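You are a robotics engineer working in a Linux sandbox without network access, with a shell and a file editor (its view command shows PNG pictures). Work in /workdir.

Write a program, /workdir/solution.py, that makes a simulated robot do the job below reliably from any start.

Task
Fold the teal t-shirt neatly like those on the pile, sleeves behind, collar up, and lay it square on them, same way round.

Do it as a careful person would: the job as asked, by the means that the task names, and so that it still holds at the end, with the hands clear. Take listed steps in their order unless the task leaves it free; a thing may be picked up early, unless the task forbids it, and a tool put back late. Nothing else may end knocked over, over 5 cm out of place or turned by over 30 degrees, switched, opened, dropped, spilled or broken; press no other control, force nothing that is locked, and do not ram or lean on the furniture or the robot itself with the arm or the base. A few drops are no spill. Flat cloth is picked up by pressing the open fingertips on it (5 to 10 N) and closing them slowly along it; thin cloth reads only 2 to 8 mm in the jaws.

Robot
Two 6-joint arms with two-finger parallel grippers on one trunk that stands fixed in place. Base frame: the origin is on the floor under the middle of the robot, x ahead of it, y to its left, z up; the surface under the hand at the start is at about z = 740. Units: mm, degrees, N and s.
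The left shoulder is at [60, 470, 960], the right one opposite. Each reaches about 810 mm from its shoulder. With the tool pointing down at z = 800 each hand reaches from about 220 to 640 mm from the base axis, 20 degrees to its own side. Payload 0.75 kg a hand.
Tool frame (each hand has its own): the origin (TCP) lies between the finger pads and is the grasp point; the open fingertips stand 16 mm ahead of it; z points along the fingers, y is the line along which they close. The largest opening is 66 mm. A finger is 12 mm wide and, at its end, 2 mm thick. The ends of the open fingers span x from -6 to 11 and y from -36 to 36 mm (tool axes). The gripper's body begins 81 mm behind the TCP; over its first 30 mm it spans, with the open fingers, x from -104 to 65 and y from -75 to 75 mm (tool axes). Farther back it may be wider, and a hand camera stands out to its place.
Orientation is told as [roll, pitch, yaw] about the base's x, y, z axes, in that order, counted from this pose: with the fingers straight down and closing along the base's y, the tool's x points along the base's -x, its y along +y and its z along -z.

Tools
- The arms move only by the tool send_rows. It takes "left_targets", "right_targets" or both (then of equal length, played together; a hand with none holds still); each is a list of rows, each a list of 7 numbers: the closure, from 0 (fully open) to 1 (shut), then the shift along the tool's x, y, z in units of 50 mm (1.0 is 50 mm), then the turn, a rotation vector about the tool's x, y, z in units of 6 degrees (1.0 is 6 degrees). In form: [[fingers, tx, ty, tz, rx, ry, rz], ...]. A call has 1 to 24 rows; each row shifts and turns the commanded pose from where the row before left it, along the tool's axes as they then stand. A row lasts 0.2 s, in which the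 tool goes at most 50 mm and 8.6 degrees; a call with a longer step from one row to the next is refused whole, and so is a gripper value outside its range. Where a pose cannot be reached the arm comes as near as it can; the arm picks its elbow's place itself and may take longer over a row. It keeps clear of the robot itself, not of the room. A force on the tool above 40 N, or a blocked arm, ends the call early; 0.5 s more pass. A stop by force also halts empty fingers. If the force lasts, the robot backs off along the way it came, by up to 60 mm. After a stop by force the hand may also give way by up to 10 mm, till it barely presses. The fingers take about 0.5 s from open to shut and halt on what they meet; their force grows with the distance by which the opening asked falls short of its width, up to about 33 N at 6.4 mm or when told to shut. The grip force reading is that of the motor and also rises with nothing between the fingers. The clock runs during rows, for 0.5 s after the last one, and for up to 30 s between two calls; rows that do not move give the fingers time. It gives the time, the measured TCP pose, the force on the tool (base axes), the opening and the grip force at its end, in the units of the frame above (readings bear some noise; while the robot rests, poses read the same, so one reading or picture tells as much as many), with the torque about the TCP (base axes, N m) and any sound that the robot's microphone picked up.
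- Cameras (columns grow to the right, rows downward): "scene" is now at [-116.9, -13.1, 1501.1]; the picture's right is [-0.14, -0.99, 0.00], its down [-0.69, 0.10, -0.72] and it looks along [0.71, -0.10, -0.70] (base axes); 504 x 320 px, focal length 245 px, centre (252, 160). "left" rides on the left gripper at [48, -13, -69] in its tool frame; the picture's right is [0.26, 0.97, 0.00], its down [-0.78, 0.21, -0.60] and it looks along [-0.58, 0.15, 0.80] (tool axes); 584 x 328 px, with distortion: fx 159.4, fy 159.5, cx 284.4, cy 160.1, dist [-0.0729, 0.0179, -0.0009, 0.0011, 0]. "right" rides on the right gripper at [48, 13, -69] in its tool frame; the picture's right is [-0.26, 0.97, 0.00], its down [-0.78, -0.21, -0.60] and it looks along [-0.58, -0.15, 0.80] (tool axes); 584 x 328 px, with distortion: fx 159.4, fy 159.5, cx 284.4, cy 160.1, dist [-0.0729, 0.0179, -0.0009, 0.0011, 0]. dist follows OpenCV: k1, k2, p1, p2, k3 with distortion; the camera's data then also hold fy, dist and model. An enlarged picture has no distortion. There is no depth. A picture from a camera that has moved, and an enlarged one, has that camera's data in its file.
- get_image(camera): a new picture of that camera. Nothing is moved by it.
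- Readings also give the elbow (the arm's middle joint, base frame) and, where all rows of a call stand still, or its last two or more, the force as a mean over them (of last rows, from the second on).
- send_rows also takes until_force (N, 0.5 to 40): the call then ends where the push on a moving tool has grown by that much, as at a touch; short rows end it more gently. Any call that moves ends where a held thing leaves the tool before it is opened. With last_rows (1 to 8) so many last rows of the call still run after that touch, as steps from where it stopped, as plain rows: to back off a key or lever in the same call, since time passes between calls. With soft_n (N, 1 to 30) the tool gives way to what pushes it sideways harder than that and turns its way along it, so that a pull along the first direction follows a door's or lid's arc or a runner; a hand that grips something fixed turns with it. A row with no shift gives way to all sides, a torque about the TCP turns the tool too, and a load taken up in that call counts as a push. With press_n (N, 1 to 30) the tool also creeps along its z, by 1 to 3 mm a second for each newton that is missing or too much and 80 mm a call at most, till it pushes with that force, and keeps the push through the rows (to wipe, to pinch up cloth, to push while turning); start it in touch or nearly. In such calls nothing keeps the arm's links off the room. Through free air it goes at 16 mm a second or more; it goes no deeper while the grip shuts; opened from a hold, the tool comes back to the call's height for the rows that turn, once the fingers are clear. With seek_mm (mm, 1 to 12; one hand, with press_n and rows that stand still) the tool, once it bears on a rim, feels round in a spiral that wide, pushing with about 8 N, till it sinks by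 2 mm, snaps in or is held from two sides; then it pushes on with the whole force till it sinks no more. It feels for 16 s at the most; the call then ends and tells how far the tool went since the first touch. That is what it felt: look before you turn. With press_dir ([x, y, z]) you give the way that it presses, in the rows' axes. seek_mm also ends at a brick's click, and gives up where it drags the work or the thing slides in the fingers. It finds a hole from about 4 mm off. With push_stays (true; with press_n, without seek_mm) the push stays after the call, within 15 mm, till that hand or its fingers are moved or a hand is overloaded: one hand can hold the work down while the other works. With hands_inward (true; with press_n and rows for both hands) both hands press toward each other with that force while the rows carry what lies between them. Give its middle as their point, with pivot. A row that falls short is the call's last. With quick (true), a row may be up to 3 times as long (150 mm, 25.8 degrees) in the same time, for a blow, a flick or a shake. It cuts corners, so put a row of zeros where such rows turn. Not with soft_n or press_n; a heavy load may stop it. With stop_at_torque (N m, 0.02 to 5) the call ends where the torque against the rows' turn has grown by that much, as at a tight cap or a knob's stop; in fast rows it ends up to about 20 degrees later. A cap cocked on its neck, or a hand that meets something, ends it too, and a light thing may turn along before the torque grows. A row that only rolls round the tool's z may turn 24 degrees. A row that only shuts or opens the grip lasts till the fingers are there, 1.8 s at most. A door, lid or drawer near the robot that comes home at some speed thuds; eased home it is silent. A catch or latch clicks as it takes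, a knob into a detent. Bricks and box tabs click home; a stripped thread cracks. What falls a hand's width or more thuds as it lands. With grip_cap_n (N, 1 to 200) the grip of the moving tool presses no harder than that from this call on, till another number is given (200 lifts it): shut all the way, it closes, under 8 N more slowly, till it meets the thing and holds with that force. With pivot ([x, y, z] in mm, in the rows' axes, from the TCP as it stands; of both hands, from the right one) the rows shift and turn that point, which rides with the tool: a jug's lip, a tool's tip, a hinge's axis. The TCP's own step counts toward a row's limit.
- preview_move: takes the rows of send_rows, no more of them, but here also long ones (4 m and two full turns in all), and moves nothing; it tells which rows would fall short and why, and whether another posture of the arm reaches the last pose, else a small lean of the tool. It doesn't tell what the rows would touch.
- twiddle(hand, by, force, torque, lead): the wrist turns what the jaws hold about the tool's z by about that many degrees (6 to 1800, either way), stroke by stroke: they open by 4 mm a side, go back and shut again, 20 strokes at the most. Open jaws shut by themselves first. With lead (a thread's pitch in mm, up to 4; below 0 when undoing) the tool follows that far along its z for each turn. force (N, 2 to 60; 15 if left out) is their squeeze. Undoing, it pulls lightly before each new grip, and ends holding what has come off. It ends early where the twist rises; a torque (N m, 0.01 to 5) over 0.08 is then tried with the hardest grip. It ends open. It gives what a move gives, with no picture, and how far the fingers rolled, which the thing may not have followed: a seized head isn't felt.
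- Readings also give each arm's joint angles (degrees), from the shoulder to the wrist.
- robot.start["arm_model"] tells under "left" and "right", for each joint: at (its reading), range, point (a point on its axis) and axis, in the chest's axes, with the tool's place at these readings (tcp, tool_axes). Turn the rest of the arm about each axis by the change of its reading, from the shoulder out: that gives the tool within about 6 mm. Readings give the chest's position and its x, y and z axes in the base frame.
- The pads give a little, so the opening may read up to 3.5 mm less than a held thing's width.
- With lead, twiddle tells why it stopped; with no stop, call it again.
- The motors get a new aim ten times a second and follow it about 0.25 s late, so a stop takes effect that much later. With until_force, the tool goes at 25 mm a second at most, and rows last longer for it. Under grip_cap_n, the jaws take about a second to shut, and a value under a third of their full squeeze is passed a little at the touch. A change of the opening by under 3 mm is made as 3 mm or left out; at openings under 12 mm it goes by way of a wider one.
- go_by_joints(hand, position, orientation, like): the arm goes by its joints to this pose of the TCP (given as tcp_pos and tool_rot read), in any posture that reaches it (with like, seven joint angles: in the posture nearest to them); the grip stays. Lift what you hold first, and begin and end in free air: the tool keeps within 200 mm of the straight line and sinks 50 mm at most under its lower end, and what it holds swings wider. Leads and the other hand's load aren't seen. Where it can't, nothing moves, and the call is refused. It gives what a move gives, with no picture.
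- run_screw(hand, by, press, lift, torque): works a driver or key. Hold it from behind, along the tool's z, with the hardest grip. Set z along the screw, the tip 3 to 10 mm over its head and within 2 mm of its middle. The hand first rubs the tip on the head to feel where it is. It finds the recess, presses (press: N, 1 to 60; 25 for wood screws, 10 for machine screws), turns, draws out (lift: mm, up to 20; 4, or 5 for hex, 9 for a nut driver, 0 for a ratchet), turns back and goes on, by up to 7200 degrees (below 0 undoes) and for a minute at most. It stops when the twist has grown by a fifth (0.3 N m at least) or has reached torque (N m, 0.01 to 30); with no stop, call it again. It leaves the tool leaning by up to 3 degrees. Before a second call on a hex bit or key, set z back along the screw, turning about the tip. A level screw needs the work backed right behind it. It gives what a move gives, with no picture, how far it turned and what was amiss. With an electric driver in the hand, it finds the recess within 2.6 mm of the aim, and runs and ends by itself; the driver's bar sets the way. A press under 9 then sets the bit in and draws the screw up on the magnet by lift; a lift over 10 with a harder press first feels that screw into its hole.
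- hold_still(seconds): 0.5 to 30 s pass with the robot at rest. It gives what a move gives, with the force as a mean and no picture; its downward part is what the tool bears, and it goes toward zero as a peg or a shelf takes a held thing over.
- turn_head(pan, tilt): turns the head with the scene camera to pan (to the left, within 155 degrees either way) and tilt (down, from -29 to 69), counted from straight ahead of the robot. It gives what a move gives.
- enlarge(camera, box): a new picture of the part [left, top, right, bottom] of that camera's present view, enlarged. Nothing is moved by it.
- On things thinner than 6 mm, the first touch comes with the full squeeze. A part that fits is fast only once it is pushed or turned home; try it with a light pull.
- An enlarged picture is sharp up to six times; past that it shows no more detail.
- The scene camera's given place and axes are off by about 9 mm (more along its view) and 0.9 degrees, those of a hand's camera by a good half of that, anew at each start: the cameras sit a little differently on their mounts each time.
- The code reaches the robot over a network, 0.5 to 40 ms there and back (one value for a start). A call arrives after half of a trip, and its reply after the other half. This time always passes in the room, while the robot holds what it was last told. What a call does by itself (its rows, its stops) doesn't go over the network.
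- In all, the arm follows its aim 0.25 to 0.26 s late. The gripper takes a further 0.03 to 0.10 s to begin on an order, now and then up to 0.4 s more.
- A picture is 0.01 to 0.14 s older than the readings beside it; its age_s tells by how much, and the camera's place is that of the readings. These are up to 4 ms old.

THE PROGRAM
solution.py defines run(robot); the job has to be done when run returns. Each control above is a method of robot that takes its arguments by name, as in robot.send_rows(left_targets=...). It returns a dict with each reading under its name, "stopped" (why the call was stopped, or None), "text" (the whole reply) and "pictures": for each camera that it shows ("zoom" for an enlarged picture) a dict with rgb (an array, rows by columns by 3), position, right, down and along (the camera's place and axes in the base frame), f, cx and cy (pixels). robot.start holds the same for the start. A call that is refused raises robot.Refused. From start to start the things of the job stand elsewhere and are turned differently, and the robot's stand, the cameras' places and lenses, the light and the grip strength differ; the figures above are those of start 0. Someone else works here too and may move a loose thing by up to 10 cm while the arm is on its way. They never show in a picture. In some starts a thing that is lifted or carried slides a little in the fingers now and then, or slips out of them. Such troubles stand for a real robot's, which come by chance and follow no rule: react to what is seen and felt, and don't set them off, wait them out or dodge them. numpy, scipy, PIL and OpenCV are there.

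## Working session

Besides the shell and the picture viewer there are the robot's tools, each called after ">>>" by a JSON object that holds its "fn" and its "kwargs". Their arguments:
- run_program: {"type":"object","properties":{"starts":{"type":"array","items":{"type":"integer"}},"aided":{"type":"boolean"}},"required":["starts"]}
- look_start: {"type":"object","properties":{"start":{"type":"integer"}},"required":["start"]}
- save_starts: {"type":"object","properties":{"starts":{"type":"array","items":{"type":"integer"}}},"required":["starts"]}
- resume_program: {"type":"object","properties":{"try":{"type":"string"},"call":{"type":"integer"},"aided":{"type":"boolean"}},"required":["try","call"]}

Start 0 reads:
time_s: 0.0
left_tcp_pos: [337.7, 344.6, 992.3]
left_tool_rot: [0.4, 0.9, -0.1]
left_contact_force: [0.6, 0.0, 0.4]
left_ft_torque: [0.0, -0.03, -0.04]
left_grip_width: 65.9
left_gripper_force: 0.1
left_joint angles: [24.3, -7.9, 0.0, 112.1, 0.0, 76.9, 24.2]
left_elbow: [76.1, 463.1, 1265.0]
right_tcp_pos: [348.9, -39.9, 968.1]
right_tool_rot: [-1.1, 0.8, 0.4]
right_contact_force: [-0.6, 0.1, -0.8]
right_ft_torque: [0.0, -0.01, 0.01]
right_grip_width: 65.9
right_gripper_force: 0.1
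right_joint angles: [56.1, 35.6, 0.0, 54.8, 0.1, 91.1, 55.6]
right_elbow: [184.1, -285.0, 1169.0]
chest position: [0.0, -0.0, 959.9]
chest axes: [[1.0, 0.0, 0.0], [0.0, 1.0, 0.0], [0.0, 0.0, 1.0]]
head pan, tilt: [-8.3, 44.3]
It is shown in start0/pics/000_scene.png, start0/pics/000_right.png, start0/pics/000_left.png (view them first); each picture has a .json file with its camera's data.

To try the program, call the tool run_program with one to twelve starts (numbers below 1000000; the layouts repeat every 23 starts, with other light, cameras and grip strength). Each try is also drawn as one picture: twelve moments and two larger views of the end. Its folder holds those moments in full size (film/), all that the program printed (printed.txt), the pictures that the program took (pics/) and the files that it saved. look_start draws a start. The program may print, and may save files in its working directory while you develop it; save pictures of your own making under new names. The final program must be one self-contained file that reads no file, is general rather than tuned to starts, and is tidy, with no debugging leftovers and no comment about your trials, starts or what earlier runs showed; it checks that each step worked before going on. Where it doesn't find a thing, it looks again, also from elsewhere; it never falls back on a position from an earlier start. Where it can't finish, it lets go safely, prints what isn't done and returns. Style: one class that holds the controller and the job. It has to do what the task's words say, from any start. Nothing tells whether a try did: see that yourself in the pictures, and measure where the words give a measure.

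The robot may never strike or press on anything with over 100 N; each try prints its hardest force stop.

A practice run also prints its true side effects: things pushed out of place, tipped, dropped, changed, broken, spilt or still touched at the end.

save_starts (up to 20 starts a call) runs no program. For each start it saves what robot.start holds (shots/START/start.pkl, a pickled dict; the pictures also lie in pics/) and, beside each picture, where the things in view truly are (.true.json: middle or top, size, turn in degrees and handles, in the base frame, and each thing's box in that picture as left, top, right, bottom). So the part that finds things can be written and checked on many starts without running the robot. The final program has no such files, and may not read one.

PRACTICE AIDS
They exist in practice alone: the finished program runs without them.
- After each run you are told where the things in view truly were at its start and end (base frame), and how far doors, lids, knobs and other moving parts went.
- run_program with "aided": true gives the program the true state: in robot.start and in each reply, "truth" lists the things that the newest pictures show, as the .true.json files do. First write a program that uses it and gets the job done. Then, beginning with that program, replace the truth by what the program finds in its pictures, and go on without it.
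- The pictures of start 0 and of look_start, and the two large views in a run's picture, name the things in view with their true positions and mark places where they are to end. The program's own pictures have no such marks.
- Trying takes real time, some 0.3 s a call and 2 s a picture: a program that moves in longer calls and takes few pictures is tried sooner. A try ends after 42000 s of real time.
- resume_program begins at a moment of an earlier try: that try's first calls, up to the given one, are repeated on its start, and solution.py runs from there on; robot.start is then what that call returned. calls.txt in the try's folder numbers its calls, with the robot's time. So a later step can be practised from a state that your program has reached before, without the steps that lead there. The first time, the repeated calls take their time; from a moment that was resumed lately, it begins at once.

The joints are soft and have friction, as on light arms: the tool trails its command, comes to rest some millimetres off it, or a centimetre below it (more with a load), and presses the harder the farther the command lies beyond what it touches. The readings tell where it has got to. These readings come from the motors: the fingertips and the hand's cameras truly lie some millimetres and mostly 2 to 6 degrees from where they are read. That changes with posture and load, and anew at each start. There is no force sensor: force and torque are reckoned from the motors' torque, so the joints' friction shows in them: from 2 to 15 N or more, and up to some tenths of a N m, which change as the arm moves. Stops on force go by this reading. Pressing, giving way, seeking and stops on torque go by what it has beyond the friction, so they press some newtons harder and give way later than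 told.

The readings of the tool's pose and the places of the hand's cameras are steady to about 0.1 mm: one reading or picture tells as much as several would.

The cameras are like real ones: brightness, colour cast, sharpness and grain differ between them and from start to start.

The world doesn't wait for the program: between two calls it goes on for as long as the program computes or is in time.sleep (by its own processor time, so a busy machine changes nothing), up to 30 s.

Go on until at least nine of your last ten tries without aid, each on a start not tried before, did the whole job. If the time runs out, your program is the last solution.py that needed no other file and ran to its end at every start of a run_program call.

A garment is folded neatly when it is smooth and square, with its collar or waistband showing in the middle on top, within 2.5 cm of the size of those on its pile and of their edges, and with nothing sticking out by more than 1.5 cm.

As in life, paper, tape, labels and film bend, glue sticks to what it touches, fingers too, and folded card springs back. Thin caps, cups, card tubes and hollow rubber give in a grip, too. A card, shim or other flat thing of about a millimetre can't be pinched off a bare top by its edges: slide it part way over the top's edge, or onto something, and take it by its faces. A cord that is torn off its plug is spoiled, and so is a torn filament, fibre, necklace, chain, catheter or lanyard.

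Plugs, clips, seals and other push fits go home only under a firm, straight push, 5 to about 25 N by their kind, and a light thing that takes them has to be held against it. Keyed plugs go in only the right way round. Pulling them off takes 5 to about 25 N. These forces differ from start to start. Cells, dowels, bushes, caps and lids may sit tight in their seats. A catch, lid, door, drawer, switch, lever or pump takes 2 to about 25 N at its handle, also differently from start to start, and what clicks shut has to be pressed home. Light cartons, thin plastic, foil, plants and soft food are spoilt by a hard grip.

```bash
cd /workdir; ls -laR . | head -50; cat start0/pics/*.json; nproc; free -g; python3 -c "import cv2, numpy, scipy; print(cv2.__version__, numpy.__version__, scipy.__version__)"; pip list 2>/dev/null
```

```text
.:
total 16
drwxr-xr-x  4 agent agent 4096 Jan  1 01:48 .
drwxr-xr-x 22 root  root  4096 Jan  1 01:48 ..
drwxr-xr-x  2 agent agent 4096 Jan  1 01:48 pics
drwxr-xr-x  3 agent agent 4096 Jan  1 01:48 start0

./pics:
total 8
drwxr-xr-x 2 agent agent 4096 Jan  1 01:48 .
drwxr-xr-x 4 agent agent 4096 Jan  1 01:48 ..

./start0:
total 12
drwxr-xr-x 3 agent agent 4096 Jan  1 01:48 .
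drwxr-xr-x 4 agent agent 4096 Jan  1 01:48 ..
drwxr-xr-x 2 agent agent 4096 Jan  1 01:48 pics

./start0/pics:
total 768
drwxr-xr-x 2 agent agent   4096 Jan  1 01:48 .
drwxr-xr-x 3 agent agent   4096 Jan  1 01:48 ..
-rw-r--r-- 1 agent agent    275 Jan  1  1970 000_left.json
-rw-r--r-- 1 agent agent 273856 Jan  1  1970 000_left.png
-rw-r--r-- 1 agent agent    275 Jan  1  1970 000_right.json
-rw-r--r-- 1 agent agent 247845 Jan  1  1970 000_right.png
-rw-r--r-- 1 agent agent    196 Jan  1  1970 000_scene.json
-rw-r--r-- 1 agent agent 240551 Jan  1  1970 000_scene.png
{"position": [292.1, 330.9, 1061.7], "right": [-0.2528, 0.9675, 0.0098], "down": [0.7851, 0.1992, 0.5864], "along": [0.5654, 0.1559, -0.8099], "f": 159.4, "cx": 284.4, "cy": 160.1, "fy": 159.5, "dist": [-0.0729, 0.0179, -0.0009, 0.0011, 0], "model": "radial", "age_s": 0.113}{"position": [302.3, -27.0, 1036.9], "right": [0.2511, 0.9677, -0.0224], "down": [0.7837, -0.1897, 0.5914], "along": [0.5681, -0.166, -0.806], "f": 159.4, "cx": 284.4, "cy": 160.1, "fy": 159.5, "dist": [-0.0729, 0.0179, -0.0009, 0.0011, 0], "model": "radial", "age_s": 0.094}{"position": [-116.9, -13.1, 1501.1], "right": [-0.144, -0.9896, 0.0], "down": [-0.6907, 0.1005, -0.7161], "along": [0.7086, -0.1031, -0.698], "f": 245.3, "cx": 252.0, "cy": 160.0, "age_s": 0.097}2
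               total        used        free      shared  buff/cache   available
Mem:               3           0           3           0           0           3
Swap:              0           0           0
4.12.0 2.3.5 1.16.1
```

View /workdir/start0/pics/000_scene.png

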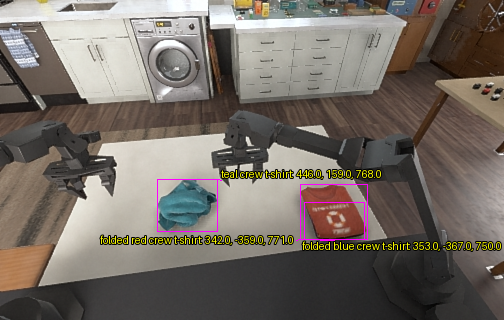

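View /workdir/start0/pics/000_left.png

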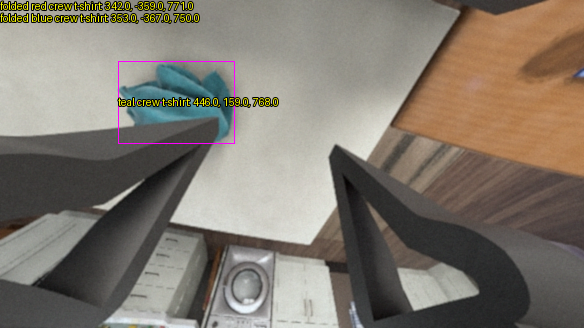

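View /workdir/start0/pics/000_right.png

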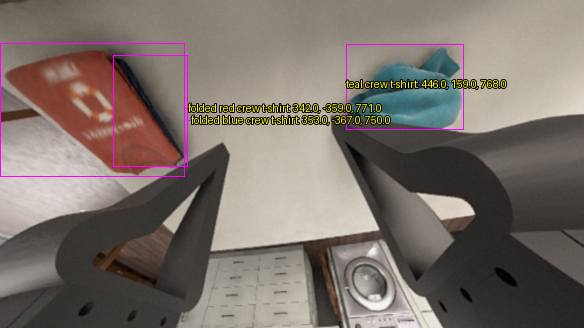

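>>> {"fn": "save_starts", "kwargs": {"starts": [0,1,2,3,4,5,6,7,8,9,10,11,12,13,14,15,16,17,18,19]}}

```text
shots/0: start.pkl, pics/000_scene.true.json, pics/000_right.true.json, pics/000_left.true.json
shots/1: start.pkl, pics/000_scene.true.json, pics/000_right.true.json, pics/000_left.true.json
shots/2: start.pkl, pics/000_scene.true.json, pics/000_right.true.json, pics/000_left.true.json
shots/3: start.pkl, pics/000_scene.true.json, pics/000_right.true.json, pics/000_left.true.json
shots/4: start.pkl, pics/000_scene.true.json, pics/000_right.true.json, pics/000_left.true.json
shots/5: start.pkl, pics/000_scene.true.json, pics/000_right.true.json, pics/000_left.true.json
shots/6: start.pkl, pics/000_scene.true.json, pics/000_right.true.json, pics/000_left.true.json
shots/7: start.pkl, pics/000_scene.true.json, pics/000_right.true.json, pics/000_left.true.json
shots/8: start.pkl, pics/000_scene.true.json, pics/000_right.true.json, pics/000_left.true.json
shots/9: start.pkl, pics/000_scene.true.json, pics/000_right.true.json, pics/000_left.true.json
shots/10: start.pkl, pics/000_scene.true.json, pics/000_right.true.json, pics/000_left.true.json
shots/11: start.pkl, pics/000_scene.true.json, pics/000_right.true.json, pics/000_left.true.json
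shots/12: start.pkl, pics/000_scene.true.json, pics/000_right.true.json, pics/000_left.true.json
shots/13: start.pkl, pics/000_scene.true.json, pics/000_right.true.json, pics/000_left.true.json
shots/14: start.pkl, pics/000_scene.true.json, pics/000_right.true.json, pics/000_left.true.json
shots/15: start.pkl, pics/000_scene.true.json, pics/000_right.true.json, pics/000_left.true.json
shots/16: start.pkl, pics/000_scene.true.json, pics/000_right.true.json, pics/000_left.true.json
shots/17: start.pkl, pics/000_scene.true.json, pics/000_right.true.json, pics/000_left.true.json
shots/18: start.pkl, pics/000_scene.true.json, pics/000_right.true.json, pics/000_left.true.json
shots/19: start.pkl, pics/000_scene.true.json, pics/000_right.true.json, pics/000_left.true.json
```

>>> {"fn": "look_start", "kwargs": {"start": 1}}

```text
time_s: 0.0
left_tcp_pos: [445.9, 335.3, 1029.6]
left_tool_rot: [0.4, 1.2, 0.0]
left_contact_force: [-0.6, -0.1, -0.1]
left_ft_torque: [0.0, 0.0, 0.01]
left_grip_width: 66.0
left_gripper_force: 0.0
left_joint angles: [19.2, 10.6, 0.0, 82.2, 0.0, 88.5, 19.2]
left_elbow: [167.1, 432.9, 1244.1]
right_tcp_pos: [344.6, -70.7, 1007.1]
right_tool_rot: [-1.1, 0.8, 0.4]
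right_contact_force: [-0.2, 1.1, 0.3]
right_ft_torque: [0.01, 0.0, -0.04]
right_grip_width: 66.0
right_gripper_force: 0.0
right_joint angles: [54.5, 28.5, 0.0, 59.3, 0.1, 93.6, 54.1]
right_elbow: [174.3, -311.1, 1195.0]
chest position: [-0.1, 0.3, 960.2]
chest axes: [[1.0, 0.0, 0.0], [0.0, 1.0, 0.0], [0.0, 0.0, 1.0]]
head pan, tilt: [-15.7, 60.7]
pictures: runs/002_start1/pics/000_scene.png, runs/002_start1/pics/000_right.png, runs/002_start1/pics/000_left.png
```

```bash
cd /workdir; cat shots/0/pics/000_scene.true.json; echo; python3 -c "
import pickle,json
for s in range(20):
    d=pickle.load(open(f'shots/{s}/start.pkl','rb'))
    if s==0:
        print(d.keys()); print(d['text']); print(d['arm_model'])
    t=json.load(open(f'shots/{s}/pics/000_scene.true.json'))
    print(s, d['pictures']['scene']['position'], d['pictures']['scene']['f'], d.get('head pan, tilt'))
    for o in (t if isinstance(t,list) else t.values()): print('   ',o)
"
python3 -c "
import cv2,numpy as np
ims=[cv2.imread(f'/workdir/shots/{s}/pics/000_scene.png') for s in range(20)]
print([i.shape for i in ims])
rows=[np.hstack(ims[i:i+4]) for i in range(0,20,4)]
cv2.imwrite('/workdir/pics/all_scene.png',np.vstack(rows))
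"
```

```text
{"time_s": 0.0, "things": [{"name": "teal crew t-shirt", "centre": [446.0, 159.0, 768.0], "corners": [[436.0, 258.0, 778.0], [345.0, 223.0, 753.0], [446.0, 47.0, 751.0], [568.0, 127.0, 747.0]], "top_z": 813.0, "own_corners": [[381.0, 168.0, 742.0], [421.0, 85.0, 742.0], [455.0, 63.0, 741.0], [391.0, 234.0, 741.0]], "lies_open": 0.21, "neck": [547.0, 152.0, 742.0], "box": [157, 179, 217, 231]}, {"name": "folded red crew t-shirt", "centre": [342.0, -359.0, 771.0], "size": [189.0, 229.0, 21.0], "yaw": -90.0, "tilt": 0, "foot_top_z": [761.0, 782.0], "box": [300, 184, 367, 239]}, {"name": "folded blue crew t-shirt", "centre": [353.0, -367.0, 750.0], "size": [189.0, 229.0, 21.0], "yaw": -92.0, "tilt": 0, "foot_top_z": [738.0, 762.0], "box": [304, 202, 364, 239]}]}
dict_keys(['stopped', 'text', 'time_s', 'left_tcp_pos', 'left_tool_rot', 'left_contact_force', 'left_ft_torque', 'left_grip_width', 'left_gripper_force', 'left_joint angles', 'left_elbow', 'right_tcp_pos', 'right_tool_rot', 'right_contact_force', 'right_ft_torque', 'right_grip_width', 'right_gripper_force', 'right_joint angles', 'right_elbow', 'chest position', 'chest axes', 'head pan, tilt', 'pictures', 'arm_model'])
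time_s: 0.0
left_tcp_pos: [337.7, 344.6, 992.3]
left_tool_rot: [0.4, 0.9, -0.1]
left_contact_force: [0.6, 0.0, 0.4]
left_ft_torque: [0.0, -0.03, -0.04]
left_grip_width: 65.9
left_gripper_force: 0.1
left_joint angles: [24.3, -7.9, 0.0, 112.1, 0.0, 76.9, 24.2]
left_elbow: [76.1, 463.1, 1265.0]
right_tcp_pos: [348.9, -39.9, 968.1]
right_tool_rot: [-1.1, 0.8, 0.4]
right_contact_force: [-0.6, 0.1, -0.8]
right_ft_torque: [0.0, -0.01, 0.01]
right_grip_width: 65.9
right_gripper_force: 0.1
right_joint angles: [56.1, 35.6, 0.0, 54.8, 0.1, 91.1, 55.6]
right_elbow: [184.1, -285.0, 1169.0]
chest position: [0.0, -0.0, 959.9]
chest axes: [[1.0, 0.0, 0.0], [0.0, 1.0, 0.0], [0.0, 0.0, 1.0]]
head pan, tilt: [-8.3, 44.3]
{'left': {'at': [24.3, -7.94, 0.01, 112.1, 0.04, 76.9, 24.17], 'range': [[-175.0, 175.0], [-104.0, 70.0], [0.0, 0.0], [2.0, 178.0], [-175.0, 175.0], [-105.0, 126.0], [-175.0, 175.0]], 'point': [[60.0, 470.0, -48.1], [60.0, 470.0, 0.0], [60.0, 470.0, 0.0], [76.0, 462.8, 305.4], [252.7, 383.0, 256.4], [341.1, 343.1, 232.0], [339.3, 343.8, 127.2]], 'axis': [[0.0, 0.0, -1.0], [0.4115, 0.9114, 0.0], [0.0, 0.0, 0.0], [0.4115, 0.9114, 0.0], [-0.8837, 0.399, 0.2446], [0.4113, 0.9115, -0.0008], [0.0172, -0.0069, 0.9998]], 'slides': [False, False, False, False, False, False, False], 'tcp': [337.7, 344.5, 32.3], 'tool_axes': [[-0.9999, 0.0013, 0.0164], [0.0014, 1.0, 0.0069], [-0.0164, 0.0069, -0.9998]]}, 'right': {'at': [56.1, 35.55, 0.0, 54.76, 0.06, 91.07, 55.65], 'range': [[-175.0, 175.0], [-104.0, 70.0], [0.0, 0.0], [2.0, 178.0], [-175.0, 175.0], [-105.0, 126.0], [-175.0, 175.0]], 'point': [[60.0, -470.0, -48.0], [60.0, -470.0, 0.0], [60.0, -470.0, 0.0], [184.3, -285.0, 209.4], [295.9, -119.0, 208.4], [351.7, -36.0, 207.8], [350.2, -38.1, 103.1]], 'axis': [[0.0, 0.0, 1.0], [-0.83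, 0.5578, 0.0], [0.0, 0.0, 0.0], [-0.83, 0.5578, 0.0], [0.5578, 0.83, -0.0054], [-0.83, 0.5578, 0.001], [-0.0142, -0.0193, -0.9997]], 'slides': [False, False, False, False, False, False, False], 'tcp': [348.9, -39.9, 8.1], 'tool_axes': [[-0.9999, -0.0069, 0.0136], [-0.0072, 0.9998, -0.0192], [-0.0134, -0.0193, -0.9997]]}}
0 [-116.9  -13.1 1501.1] 245.3 [-8.3, 44.3]
    0.0
    [{'name': 'teal crew t-shirt', 'centre': [446.0, 159.0, 768.0], 'corners': [[436.0, 258.0, 778.0], [345.0, 223.0, 753.0], [446.0, 47.0, 751.0], [568.0, 127.0, 747.0]], 'top_z': 813.0, 'own_corners': [[381.0, 168.0, 742.0], [421.0, 85.0, 742.0], [455.0, 63.0, 741.0], [391.0, 234.0, 741.0]], 'lies_open': 0.21, 'neck': [547.0, 152.0, 742.0], 'box': [157, 179, 217, 231]}, {'name': 'folded red crew t-shirt', 'centre': [342.0, -359.0, 771.0], 'size': [189.0, 229.0, 21.0], 'yaw': -90.0, 'tilt': 0, 'foot_top_z': [761.0, 782.0], 'box': [300, 184, 367, 239]}, {'name': 'folded blue crew t-shirt', 'centre': [353.0, -367.0, 750.0], 'size': [189.0, 229.0, 21.0], 'yaw': -92.0, 'tilt': 0, 'foot_top_z': [738.0, 762.0], 'box': [304, 202, 364, 239]}]
1 [-137.6  -19.5 1477.6] 211.3 [-15.7, 60.7]
    0.0
    [{'name': 'teal crew t-shirt', 'centre': [426.0, 18.0, 768.0], 'corners': [[417.0, 117.0, 778.0], [325.0, 83.0, 753.0], [425.0, -94.0, 751.0], [548.0, -15.0, 747.0]], 'top_z': 813.0, 'own_corners': [[361.0, 27.0, 742.0], [400.0, -55.0, 742.0], [434.0, -78.0, 741.0], [371.0, 94.0, 741.0]], 'lies_open': 0.2, 'neck': [527.0, 10.0, 742.0], 'box': [176, 110, 227, 157]}, {'name': 'folded red crew t-shirt', 'centre': [323.0, -269.0, 771.0], 'size': [189.0, 229.0, 21.0], 'yaw': -105.0, 'tilt': 0, 'foot_top_z': [761.0, 782.0], 'box': [251, 113, 298, 158]}, {'name': 'folded blue crew t-shirt', 'centre': [330.0, -280.0, 750.0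], 'size': [189.0, 229.0, 21.0], 'yaw': -108.0, 'tilt': 0, 'foot_top_z': [738.0, 762.0]}]
2 [-136.9   -7.8 1476.2] 189.1 [-6.3, 61.8]
    0.0
    [{'name': 'teal crew t-shirt', 'centre': [351.0, 133.0, 768.0], 'corners': [[367.0, 232.0, 778.0], [269.0, 221.0, 753.0], [322.0, 25.0, 751.0], [461.0, 71.0, 747.0]], 'top_z': 813.0, 'own_corners': [[290.0, 159.0, 742.0], [308.0, 68.0, 742.0], [335.0, 38.0, 741.0], [317.0, 220.0, 741.0]], 'lies_open': 0.2, 'neck': [447.0, 101.0, 742.0], 'box': [182, 124, 233, 164]}, {'name': 'folded red crew t-shirt', 'centre': [332.0, -241.0, 771.0], 'size': [189.0, 229.0, 21.0], 'yaw': -121.0, 'tilt': 0, 'foot_top_z': [761.0, 782.0], 'box': [265, 118, 315, 163]}, {'name': 'folded blue crew t-shirt', 'centre': [335.0, -249.0, 750.0], 'size': [189.0, 229.0, 21.0], 'yaw': -124.0, 'tilt': 0, 'foot_top_z': [738.0, 762.0], 'box': [266, 134, 316, 164]}]
3 [-122.7   -4.3 1491.2] 216.0 [-2.9, 50.8]
    0.0
    [{'name': 'teal crew t-shirt', 'centre': [345.0, 20.0, 768.0], 'corners': [[339.0, 120.0, 778.0], [246.0, 89.0, 753.0], [340.0, -92.0, 751.0], [466.0, -17.0, 747.0]], 'top_z': 813.0, 'own_corners': [[280.0, 32.0, 742.0], [317.0, -52.0, 742.0], [350.0, -76.0, 741.0], [293.0, 98.0, 741.0]], 'lies_open': 0.21, 'neck': [446.0, 10.0, 742.0], 'box': [215, 161, 268, 208]}, {'name': 'folded red crew t-shirt', 'centre': [407.0, -271.0, 771.0], 'size': [189.0, 229.0, 21.0], 'yaw': -69.0, 'tilt': 0, 'foot_top_z': [761.0, 782.0], 'box': [281, 145, 342, 193]}, {'name': 'folded blue crew t-shirt', 'centre': [420.0, -273.0, 750.0], 'size': [189.0, 229.0, 21.0], 'yaw': -72.0, 'tilt': 0, 'foot_top_z': [738.0, 762.0], 'box': [284, 162, 340, 194]}]
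4 [-147.    23.1 1471. ] 192.8 [21.1, 66.3]
    0.0
    [{'name': 'teal crew t-shirt', 'centre': [335.0, 49.0, 768.0], 'corners': [[338.0, 149.0, 778.0], [243.0, 126.0, 753.0], [321.0, -62.0, 751.0], [452.0, 2.0, 747.0]], 'top_z': 813.0, 'own_corners': [[272.0, 66.0, 742.0], [301.0, -21.0, 742.0], [332.0, -48.0, 741.0], [290.0, 131.0, 741.0]], 'lies_open': 0.21, 'neck': [435.0, 30.0, 742.0], 'box': [256, 107, 308, 147]}, {'name': 'folded red crew t-shirt', 'centre': [453.0, -315.0, 771.0], 'size': [189.0, 229.0, 21.0], 'yaw': -110.0, 'tilt': 0, 'foot_top_z': [761.0, 782.0], 'box': [343, 106, 401, 158]}, {'name': 'folded blue crew t-shirt', 'centre': [458.0, -323.0, 750.0], 'size': [189.0, 229.0, 21.0], 'yaw': -113.0, 'tilt': 0, 'foot_top_z': [738.0, 762.0], 'box': [343, 131, 400, 160]}]
5 [-137.3    2.3 1475.4] 222.9 [1.9, 62.4]
    0.0
    [{'name': 'teal crew t-shirt', 'centre': [416.0, 44.0, 768.0], 'corners': [[401.0, 142.0, 778.0], [311.0, 102.0, 753.0], [424.0, -68.0, 751.0], [541.0, 20.0, 747.0]], 'top_z': 813.0, 'own_corners': [[351.0, 49.0, 742.0], [397.0, -31.0, 742.0], [432.0, -51.0, 741.0], [357.0, 116.0, 741.0]], 'lies_open': 0.21, 'neck': [518.0, 44.0, 742.0], 'box': [219, 101, 273, 146]}, {'name': 'folded red crew t-shirt', 'centre': [360.0, -413.0, 771.0], 'size': [189.0, 229.0, 21.0], 'yaw': -90.0, 'tilt': 0, 'foot_top_z': [761.0, 782.0], 'box': [337, 114, 393, 163]}]
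6 [-133.5   14.6 1480.3] 191.2 [11.2, 58.6]
    0.0
    [{'name': 'teal crew t-shirt', 'centre': [325.0, 105.0, 768.0], 'corners': [[350.0, 202.0, 778.0], [252.0, 200.0, 753.0], [287.0, 0.0, 751.0], [429.0, 33.0, 747.0]], 'top_z': 813.0, 'own_corners': [[267.0, 136.0, 742.0], [277.0, 45.0, 742.0], [301.0, 11.0, 741.0], [299.0, 195.0, 741.0]], 'lies_open': 0.2, 'neck': [419.0, 64.0, 742.0], 'box': [226, 135, 277, 174]}, {'name': 'folded red crew t-shirt', 'centre': [446.0, -388.0, 771.0], 'size': [189.0, 229.0, 21.0], 'yaw': -72.0, 'tilt': 0, 'foot_top_z': [761.0, 782.0], 'box': [340, 127, 397, 170]}, {'name': 'folded blue crew t-shirt', 'centre': [459.0, -388.0, 750.0], 'size': [189.0, 229.0, 21.0], 'yaw': -74.0, 'tilt': 0, 'foot_top_z': [738.0, 762.0], 'box': [340, 135, 392, 171]}]
7 [-111.7    8.7 1509.9] 203.6 [5.2, 38.9]
    0.0
    [{'name': 'teal crew t-shirt', 'centre': [454.0, 164.0, 768.0], 'corners': [[472.0, 261.0, 778.0], [375.0, 254.0, 753.0], [423.0, 56.0, 751.0], [562.0, 99.0, 747.0]], 'top_z': 813.0, 'own_corners': [[394.0, 190.0, 742.0], [410.0, 100.0, 742.0], [436.0, 69.0, 741.0], [422.0, 251.0, 741.0]], 'lies_open': 0.21, 'neck': [550.0, 129.0, 742.0], 'box': [205, 191, 256, 230]}, {'name': 'folded red crew t-shirt', 'centre': [369.0, -194.0, 771.0], 'size': [189.0, 229.0, 21.0], 'yaw': -104.0, 'tilt': 0, 'foot_top_z': [761.0, 782.0], 'box': [290, 208, 339, 264]}, {'name': 'folded blue crew t-shirt', 'centre': [377.0, -206.0, 750.0], 'size': [189.0, 229.0, 21.0], 'yaw': -106.0, 'tilt': 0, 'foot_top_z': [738.0, 762.0], 'box': [290, 222, 339, 266]}]
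8 [-117.2  -16.4 1501.6] 238.5 [-10.3, 44.0]
    0.0
    [{'name': 'teal crew t-shirt', 'centre': [411.0, 115.0, 768.0], 'corners': [[392.0, 212.0, 778.0], [304.0, 168.0, 753.0], [423.0, 3.0, 751.0], [536.0, 96.0, 747.0]], 'top_z': 813.0, 'own_corners': [[346.0, 117.0, 742.0], [395.0, 39.0, 742.0], [431.0, 20.0, 741.0], [349.0, 184.0, 741.0]], 'lies_open': 0.2, 'neck': [513.0, 119.0, 742.0], 'box': [163, 189, 223, 245]}, {'name': 'folded red crew t-shirt', 'centre': [430.0, -385.0, 771.0], 'size': [189.0, 229.0, 21.0], 'yaw': -101.0, 'tilt': 0, 'foot_top_z': [761.0, 782.0], 'box': [296, 170, 350, 214]}, {'name': 'folded blue crew t-shirt', 'centre': [438.0, -399.0, 750.0], 'size': [189.0, 229.0, 21.0], 'yaw': -104.0, 'tilt': 0, 'foot_top_z': [738.0, 762.0], 'box': [300, 195, 349, 216]}]
9 [-127.3   39.3 1497.5] 233.8 [26.2, 46.6]
    0.0
    [{'name': 'teal crew t-shirt', 'centre': [484.0, 153.0, 768.0], 'corners': [[483.0, 252.0, 778.0], [389.0, 226.0, 753.0], [474.0, 41.0, 751.0], [603.0, 110.0, 747.0]], 'top_z': 813.0, 'own_corners': [[420.0, 167.0, 742.0], [452.0, 82.0, 742.0], [485.0, 56.0, 741.0], [436.0, 233.0, 741.0]], 'lies_open': 0.2, 'neck': [585.0, 137.0, 742.0], 'box': [267, 156, 324, 196]}, {'name': 'folded red crew t-shirt', 'centre': [391.0, -245.0, 771.0], 'size': [189.0, 229.0, 21.0], 'yaw': -83.0, 'tilt': 0, 'foot_top_z': [761.0, 782.0], 'box': [374, 203, 439, 276]}, {'name': 'folded blue crew t-shirt', 'centre': [404.0, -248.0, 750.0], 'size': [189.0, 229.0, 21.0], 'yaw': -86.0, 'tilt': 0, 'foot_top_z': [738.0, 762.0], 'box': [374, 227, 434, 278]}]
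10 [-114.8   27.7 1511.2] 235.9 [16.7, 38.2]
    0.0
    [{'name': 'teal crew t-shirt', 'centre': [557.0, 186.0, 768.0], 'corners': [[577.0, 283.0, 778.0], [480.0, 277.0, 753.0], [524.0, 79.0, 751.0], [664.0, 119.0, 747.0]], 'top_z': 813.0, 'own_corners': [[498.0, 214.0, 742.0], [511.0, 123.0, 742.0], [537.0, 91.0, 741.0], [527.0, 274.0, 741.0]], 'lies_open': 0.21, 'neck': [652.0, 149.0, 742.0], 'box': [233, 178, 286, 216]}, {'name': 'folded red crew t-shirt', 'centre': [542.0, -304.0, 771.0], 'size': [189.0, 229.0, 21.0], 'yaw': -103.0, 'tilt': 0, 'foot_top_z': [761.0, 782.0], 'box': [358, 199, 414, 258]}, {'name': 'folded blue crew t-shirt', 'centre': [550.0, -317.0, 750.0], 'size': [189.0, 229.0, 21.0], 'yaw': -105.0, 'tilt': 0, 'foot_top_z': [738.0, 762.0], 'box': [357, 220, 414, 260]}]
11 [-134.8   -3.4 1476.3] 253.4 [-2.7, 61.0]
    0.0
    [{'name': 'teal crew t-shirt', 'centre': [396.0, 158.0, 768.0], 'corners': [[416.0, 255.0, 778.0], [318.0, 249.0, 753.0], [363.0, 50.0, 751.0], [503.0, 91.0, 747.0]], 'top_z': 813.0, 'own_corners': [[336.0, 185.0, 742.0], [351.0, 95.0, 742.0], [377.0, 63.0, 741.0], [365.0, 246.0, 741.0]], 'lies_open': 0.2, 'neck': [491.0, 122.0, 742.0], 'box': [171, 103, 235, 152]}, {'name': 'folded red crew t-shirt', 'centre': [431.0, -178.0, 771.0], 'size': [189.0, 229.0, 21.0], 'yaw': -102.0, 'tilt': 0, 'foot_top_z': [761.0, 782.0], 'box': [270, 90, 322, 142]}, {'name': 'folded blue crew t-shirt', 'centre': [439.0, -191.0, 750.0], 'size': [189.0, 229.0, 21.0], 'yaw': -104.0, 'tilt': 0, 'foot_top_z': [738.0, 762.0], 'box': [271, 112, 323, 145]}]
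12 [-131.    17.8 1483.6] 192.8 [13.2, 56.1]
    0.0
    [{'name': 'teal crew t-shirt', 'centre': [439.0, 64.0, 768.0], 'corners': [[417.0, 162.0, 778.0], [331.0, 115.0, 753.0], [454.0, -47.0, 751.0], [565.0, 48.0, 747.0]], 'top_z': 813.0, 'own_corners': [[374.0, 65.0, 742.0], [424.0, -11.0, 742.0], [461.0, -30.0, 741.0], [375.0, 132.0, 741.0]], 'lies_open': 0.2, 'neck': [541.0, 71.0, 742.0], 'box': [250, 129, 295, 166]}, {'name': 'folded red crew t-shirt', 'centre': [327.0, -251.0, 771.0], 'size': [189.0, 229.0, 21.0], 'yaw': -80.0, 'tilt': 0, 'foot_top_z': [761.0, 782.0], 'box': [317, 158, 370, 207]}, {'name': 'folded blue crew t-shirt', 'centre': [341.0, -251.0, 750.0], 'size': [189.0, 229.0, 21.0], 'yaw': -83.0, 'tilt': 0, 'foot_top_z': [738.0, 762.0], 'box': [319, 171, 366, 208]}]
13 [-113.2   -6.1 1506.7] 201.6 [-3.7, 40.9]
    0.0
    [{'name': 'teal crew t-shirt', 'centre': [439.0, 66.0, 768.0], 'corners': [[473.0, 159.0, 778.0], [375.0, 168.0, 753.0], [391.0, -35.0, 751.0], [535.0, -15.0, 747.0]], 'top_z': 813.0, 'own_corners': [[384.0, 102.0, 742.0], [385.0, 10.0, 742.0], [406.0, -25.0, 741.0], [422.0, 158.0, 741.0]], 'lies_open': 0.2, 'neck': [528.0, 16.0, 742.0], 'box': [202, 184, 253, 222]}, {'name': 'folded red crew t-shirt', 'centre': [450.0, -357.0, 771.0], 'size': [189.0, 229.0, 21.0], 'yaw': -115.0, 'tilt': 0, 'foot_top_z': [761.0, 782.0], 'box': [297, 175, 339, 218]}]
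14 [-145.6   25.  1472.5] 191.8 [22.2, 64.9]
    0.0
    [{'name': 'teal crew t-shirt', 'centre': [368.0, 125.0, 768.0], 'corners': [[402.0, 218.0, 778.0], [305.0, 227.0, 753.0], [319.0, 24.0, 751.0], [464.0, 43.0, 747.0]], 'top_z': 813.0, 'own_corners': [[313.0, 161.0, 742.0], [314.0, 70.0, 742.0], [335.0, 34.0, 741.0], [351.0, 217.0, 741.0]], 'lies_open': 0.2, 'neck': [457.0, 75.0, 742.0], 'box': [249, 107, 298, 143]}, {'name': 'folded red crew t-shirt', 'centre': [355.0, -246.0, 771.0], 'size': [189.0, 229.0, 21.0], 'yaw': -119.0, 'tilt': 0, 'foot_top_z': [761.0, 782.0], 'box': [328, 127, 391, 182]}, {'name': 'folded blue crew t-shirt', 'centre': [359.0, -253.0, 750.0], 'size': [189.0, 229.0, 21.0], 'yaw': -121.0, 'tilt': 0, 'foot_top_z': [738.0, 762.0], 'box': [328, 155, 390, 184]}]
15 [-135.5  -12.4 1478. ] 204.8 [-9.8, 60.3]
    0.0
    [{'name': 'teal crew t-shirt', 'centre': [349.0, 147.0, 768.0], 'corners': [[320.0, 242.0, 778.0], [237.0, 189.0, 753.0], [372.0, 37.0, 751.0], [475.0, 140.0, 747.0]], 'top_z': 813.0, 'own_corners': [[284.0, 142.0, 742.0], [340.0, 70.0, 742.0], [378.0, 54.0, 741.0], [280.0, 209.0, 741.0]], 'lies_open': 0.21, 'neck': [450.0, 161.0, 742.0], 'box': [166, 127, 218, 176]}, {'name': 'folded red crew t-shirt', 'centre': [420.0, -285.0, 771.0], 'size': [189.0, 229.0, 21.0], 'yaw': -60.0, 'tilt': 0, 'foot_top_z': [761.0, 782.0], 'box': [262, 100, 320, 146]}, {'name': 'folded blue crew t-shirt', 'centre': [432.0, -290.0, 750.0], 'size': [189.0, 229.0, 21.0], 'yaw': -63.0, 'tilt': 0, 'foot_top_z': [738.0, 762.0], 'box': [262, 120, 314, 147]}]
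16 [-121.7    8.6 1493. ] 246.6 [5.8, 49.5]
    0.0
    [{'name': 'teal crew t-shirt', 'centre': [408.0, 39.0, 768.0], 'corners': [[385.0, 136.0, 778.0], [299.0, 89.0, 753.0], [424.0, -72.0, 751.0], [534.0, 25.0, 747.0]], 'top_z': 813.0, 'own_corners': [[343.0, 39.0, 742.0], [395.0, -37.0, 742.0], [431.0, -55.0, 741.0], [343.0, 106.0, 741.0]], 'lies_open': 0.2, 'neck': [510.0, 47.0, 742.0], 'box': [235, 156, 293, 206]}, {'name': 'folded red crew t-shirt', 'centre': [383.0, -327.0, 771.0], 'size': [189.0, 229.0, 21.0], 'yaw': -63.0, 'tilt': 0, 'foot_top_z': [761.0, 782.0], 'box': [332, 166, 409, 227]}, {'name': 'folded blue crew t-shirt', 'centre': [396.0, -332.0, 750.0], 'size': [189.0, 229.0, 21.0], 'yaw': -65.0, 'tilt': 0, 'foot_top_z': [738.0, 762.0], 'box': [331, 181, 402, 228]}]
17 [-116.3   11.4 1501.8] 204.0 [7.1, 43.9]
    0.0
    [{'name': 'teal crew t-shirt', 'centre': [381.0, 117.0, 768.0], 'corners': [[389.0, 217.0, 778.0], [293.0, 198.0, 753.0], [362.0, 7.0, 751.0], [496.0, 65.0, 747.0]], 'top_z': 813.0, 'own_corners': [[319.0, 137.0, 742.0], [344.0, 49.0, 742.0], [374.0, 21.0, 741.0], [340.0, 201.0, 741.0]], 'lies_open': 0.2, 'neck': [480.0, 94.0, 742.0], 'box': [216, 176, 267, 217]}, {'name': 'folded red crew t-shirt', 'centre': [469.0, -318.0, 771.0], 'size': [189.0, 229.0, 21.0], 'yaw': -77.0, 'tilt': 0, 'foot_top_z': [761.0, 782.0], 'box': [316, 170, 370, 212]}, {'name': 'folded blue crew t-shirt', 'centre': [483.0, -317.0, 750.0], 'size': [189.0, 229.0, 21.0], 'yaw': -80.0, 'tilt': 0, 'foot_top_z': [738.0, 762.0], 'box': [316, 177, 368, 213]}]
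18 [-135.9   39.6 1487.4] 243.3 [29.1, 53.3]
    0.0
    [{'name': 'teal crew t-shirt', 'centre': [461.0, 157.0, 768.0], 'corners': [[441.0, 254.0, 778.0], [354.0, 210.0, 753.0], [473.0, 45.0, 751.0], [586.0, 138.0, 747.0]], 'top_z': 813.0, 'own_corners': [[396.0, 159.0, 742.0], [445.0, 81.0, 742.0], [481.0, 62.0, 741.0], [399.0, 226.0, 741.0]], 'lies_open': 0.21, 'neck': [563.0, 161.0, 742.0], 'box': [277, 131, 336, 175]}, {'name': 'folded red crew t-shirt', 'centre': [426.0, -256.0, 771.0], 'size': [189.0, 229.0, 21.0], 'yaw': -82.0, 'tilt': 0, 'foot_top_z': [761.0, 782.0], 'box': [394, 176, 457, 249]}, {'name': 'folded blue crew t-shirt', 'centre': [440.0, -258.0, 750.0], 'size': [189.0, 229.0, 21.0], 'yaw': -85.0, 'tilt': 0, 'foot_top_z': [738.0, 762.0], 'box': [392, 186, 451, 250]}]
19 [-135.3   13.4 1478.5] 229.6 [10.6, 60.0]
    0.0
    [{'name': 'teal crew t-shirt', 'centre': [427.0, 85.0, 768.0], 'corners': [[400.0, 181.0, 778.0], [316.0, 130.0, 753.0], [448.0, -25.0, 751.0], [553.0, 76.0, 747.0]], 'top_z': 813.0, 'own_corners': [[362.0, 82.0, 742.0], [417.0, 8.0, 742.0], [454.0, -8.0, 741.0], [359.0, 149.0, 741.0]], 'lies_open': 0.2, 'neck': [528.0, 97.0, 742.0], 'box': [234, 104, 287, 149]}, {'name': 'folded red crew t-shirt', 'centre': [470.0, -212.0, 771.0], 'size': [189.0, 229.0, 21.0], 'yaw': -72.0, 'tilt': 0, 'foot_top_z': [761.0, 782.0], 'box': [308, 106, 366, 153]}, {'name': 'folded blue crew t-shirt', 'centre': [483.0, -212.0, 750.0], 'size': [189.0, 229.0, 21.0], 'yaw': -75.0, 'tilt': 0, 'foot_top_z': [738.0, 762.0], 'box': [310, 118, 363, 154]}]
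[(320, 504, 3), (320, 504, 3), (320, 504, 3), (320, 504, 3), (320, 504, 3), (320, 504, 3), (320, 504, 3), (320, 504, 3), (320, 504, 3), (320, 504, 3), (320, 504, 3), (320, 504, 3), (320, 504, 3), (320, 504, 3), (320, 504, 3), (320, 504, 3), (320, 504, 3), (320, 504, 3), (320, 504, 3), (320, 504, 3)]
```

View /workdir/pics/all_scene.png

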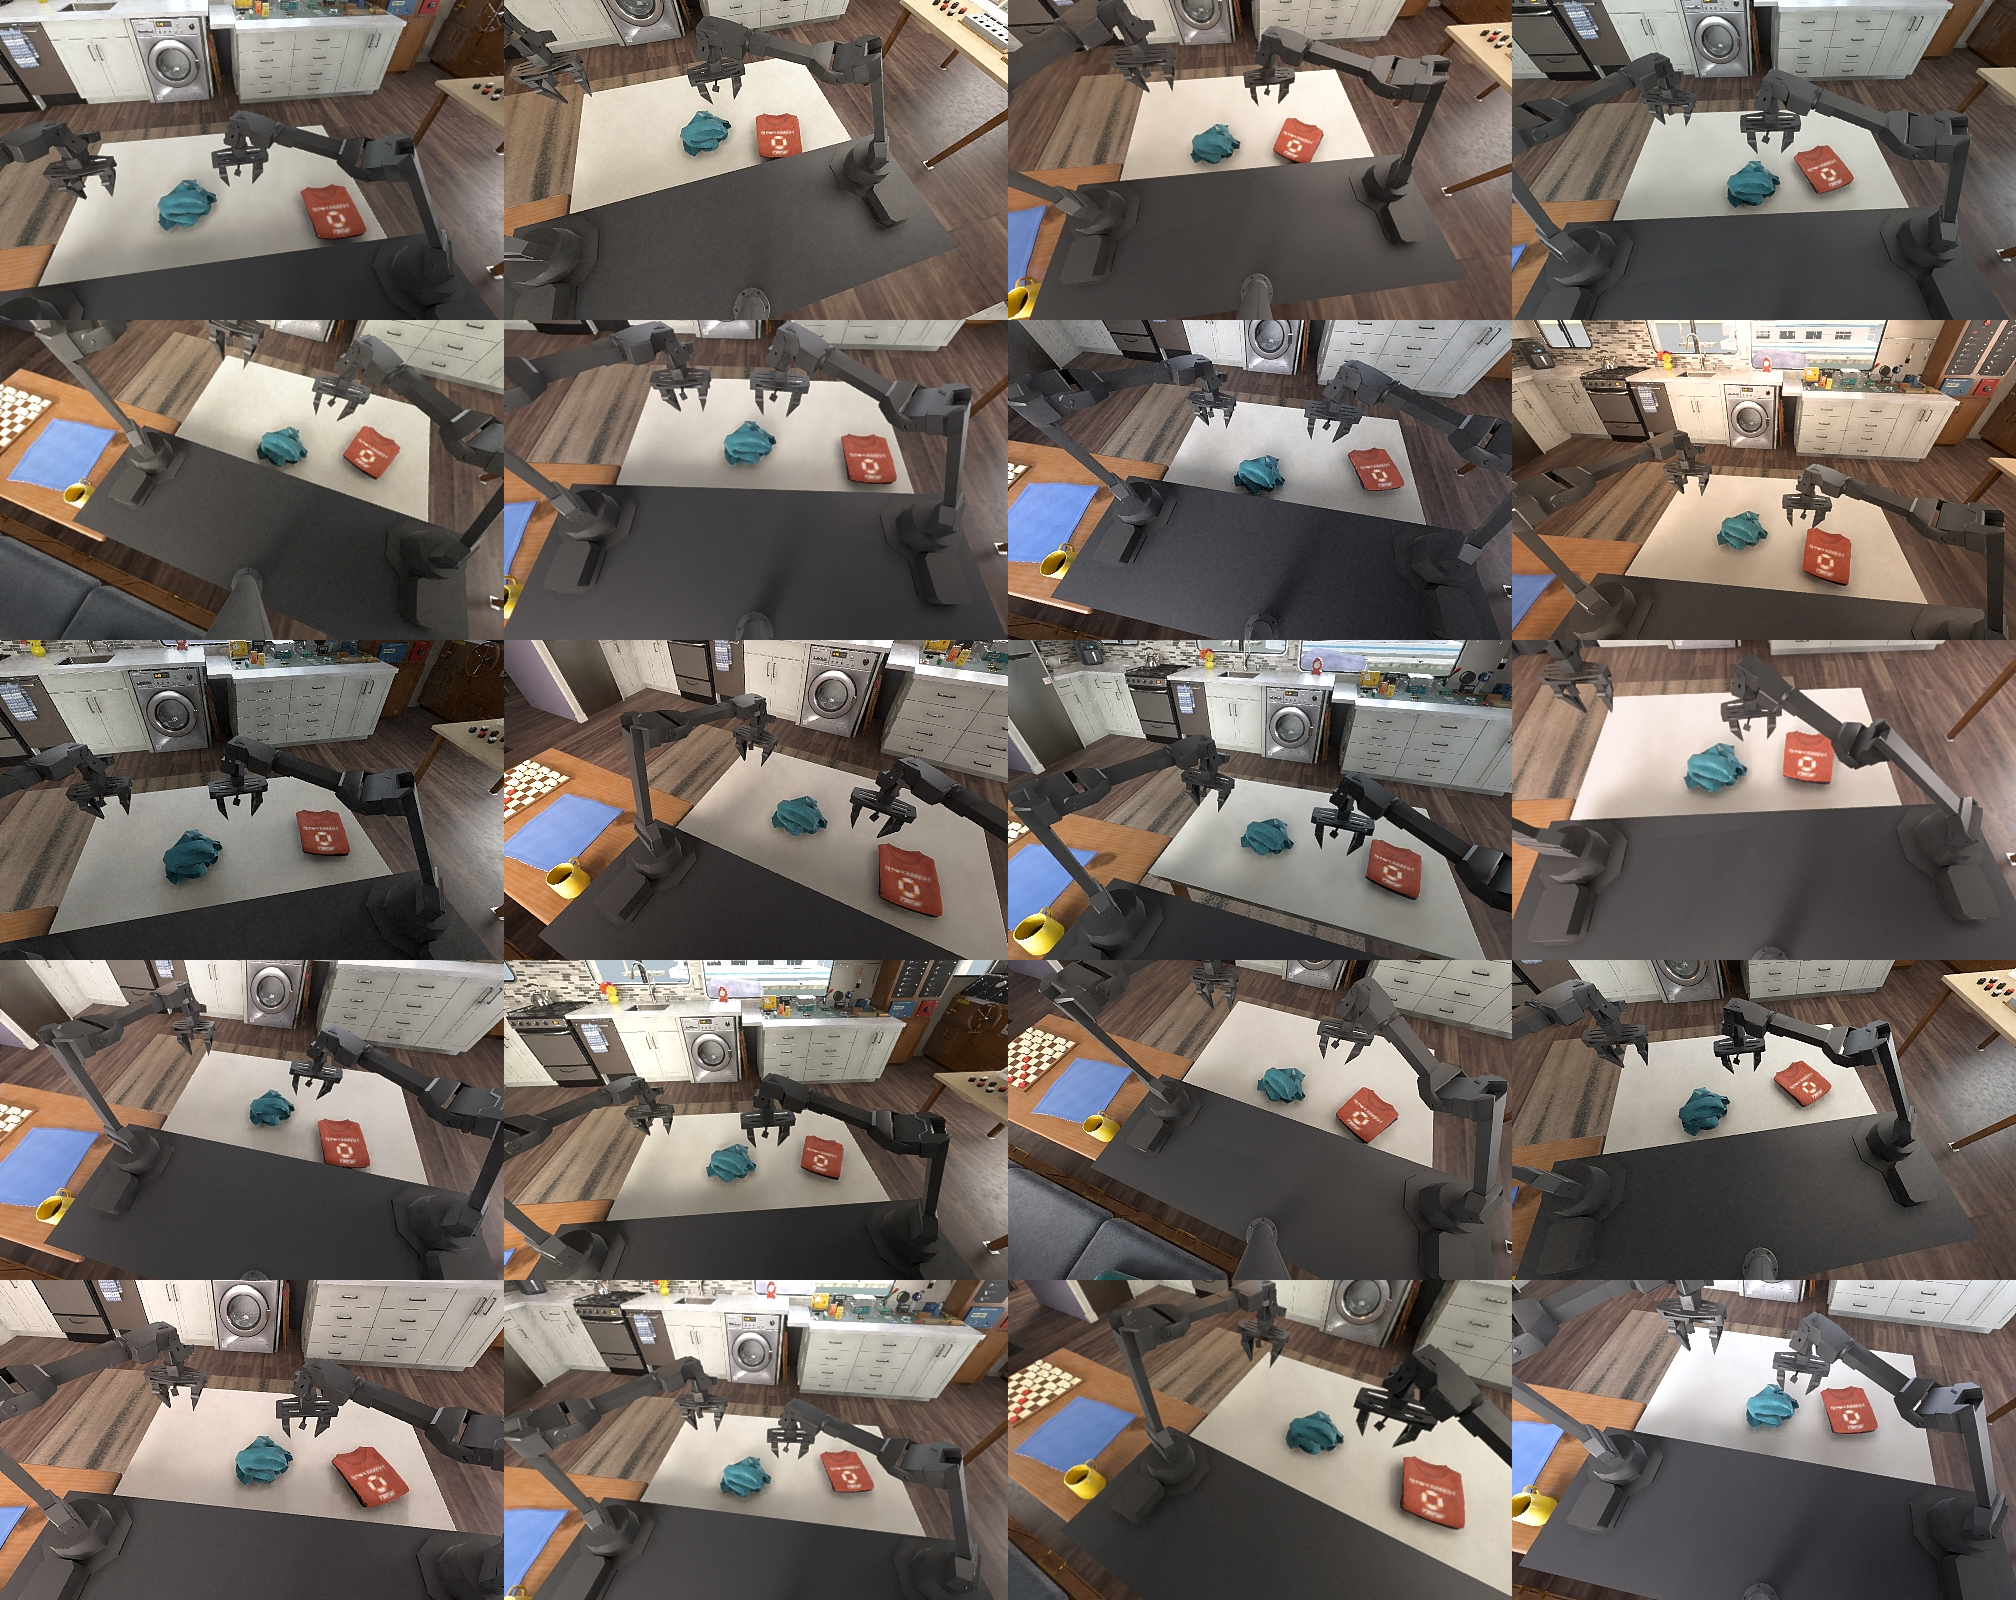

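```bash
cd /workdir; cat > solution.py <<'EOF'
import numpy as np, time, json
from scipy.spatial.transform import Rotation as Rot
R0=np.diag([-1.,1,-1])
def rot(rpy): return Rot.from_euler('xyz',rpy,degrees=True).as_matrix()@R0
def rows(p0,Ra,p1,Rb,g,n):
    out=[];rv=Rot.from_matrix(Ra.T@Rb).as_rotvec()/n;R=Ra
    for i in range(n):
        d=R.T@(np.array(p1)-p0)/n
        out.append([g,*(d/50),*(np.degrees(rv)/6)]);R=R@Rot.from_rotvec(rv).as_matrix()
    return [[float(v) for v in r] for r in out]
def run(robot):
    s=robot.start
    print(json.dumps(s.get('truth')))
    t=time.time()
    r=robot.turn_head(pan=0,tilt=50); print(r['text'],r.keys(),r['pictures'].keys(),time.time()-t)
    kw={}
    for h,y in (('left',520),('right',-520)):
        kw[h+'_targets']=rows(np.array(s[h+'_tcp_pos']),rot(s[h+'_tool_rot']),[330,y,1050],rot([0,0,0]),0,20)
    print(robot.preview_move(**kw)['text'])
    r=robot.send_rows(**kw); print(r['text'],r.keys(),r['pictures'].keys(),time.time()-t)
    r=robot.hold_still(seconds=1); print(r['text'],time.time()-t)
    r=robot.get_image(camera='scene'); print(r['text'],time.time()-t)
    p=r['pictures']['scene']
    def proj(P):
        d=np.array(P)-p['position'];z=d@p['along']
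        return p['cx']+p['f']*(d@p['right'])/z,p['cy']+p['f']*(d@p['down'])/z
    for th in s['truth']:
        u,v=proj(th['centre'])
        r=robot.enlarge(camera='scene',box=[int(u-45),int(v-45),int(u+45),int(v+45)]); print(r['text'],time.time()-t,{k:(v if k!='rgb' else v.shape) for k,v in r['pictures']['zoom'].items()})
    r=robot.enlarge(camera='scene',box=[100,60,400,240]); print(r['text'],time.time()-t,{k:(v if k!='rgb' else v.shape) for k,v in r['pictures']['zoom'].items()})
    print(json.dumps(r.get('truth')))
EOF
```

```text
(no output)
```

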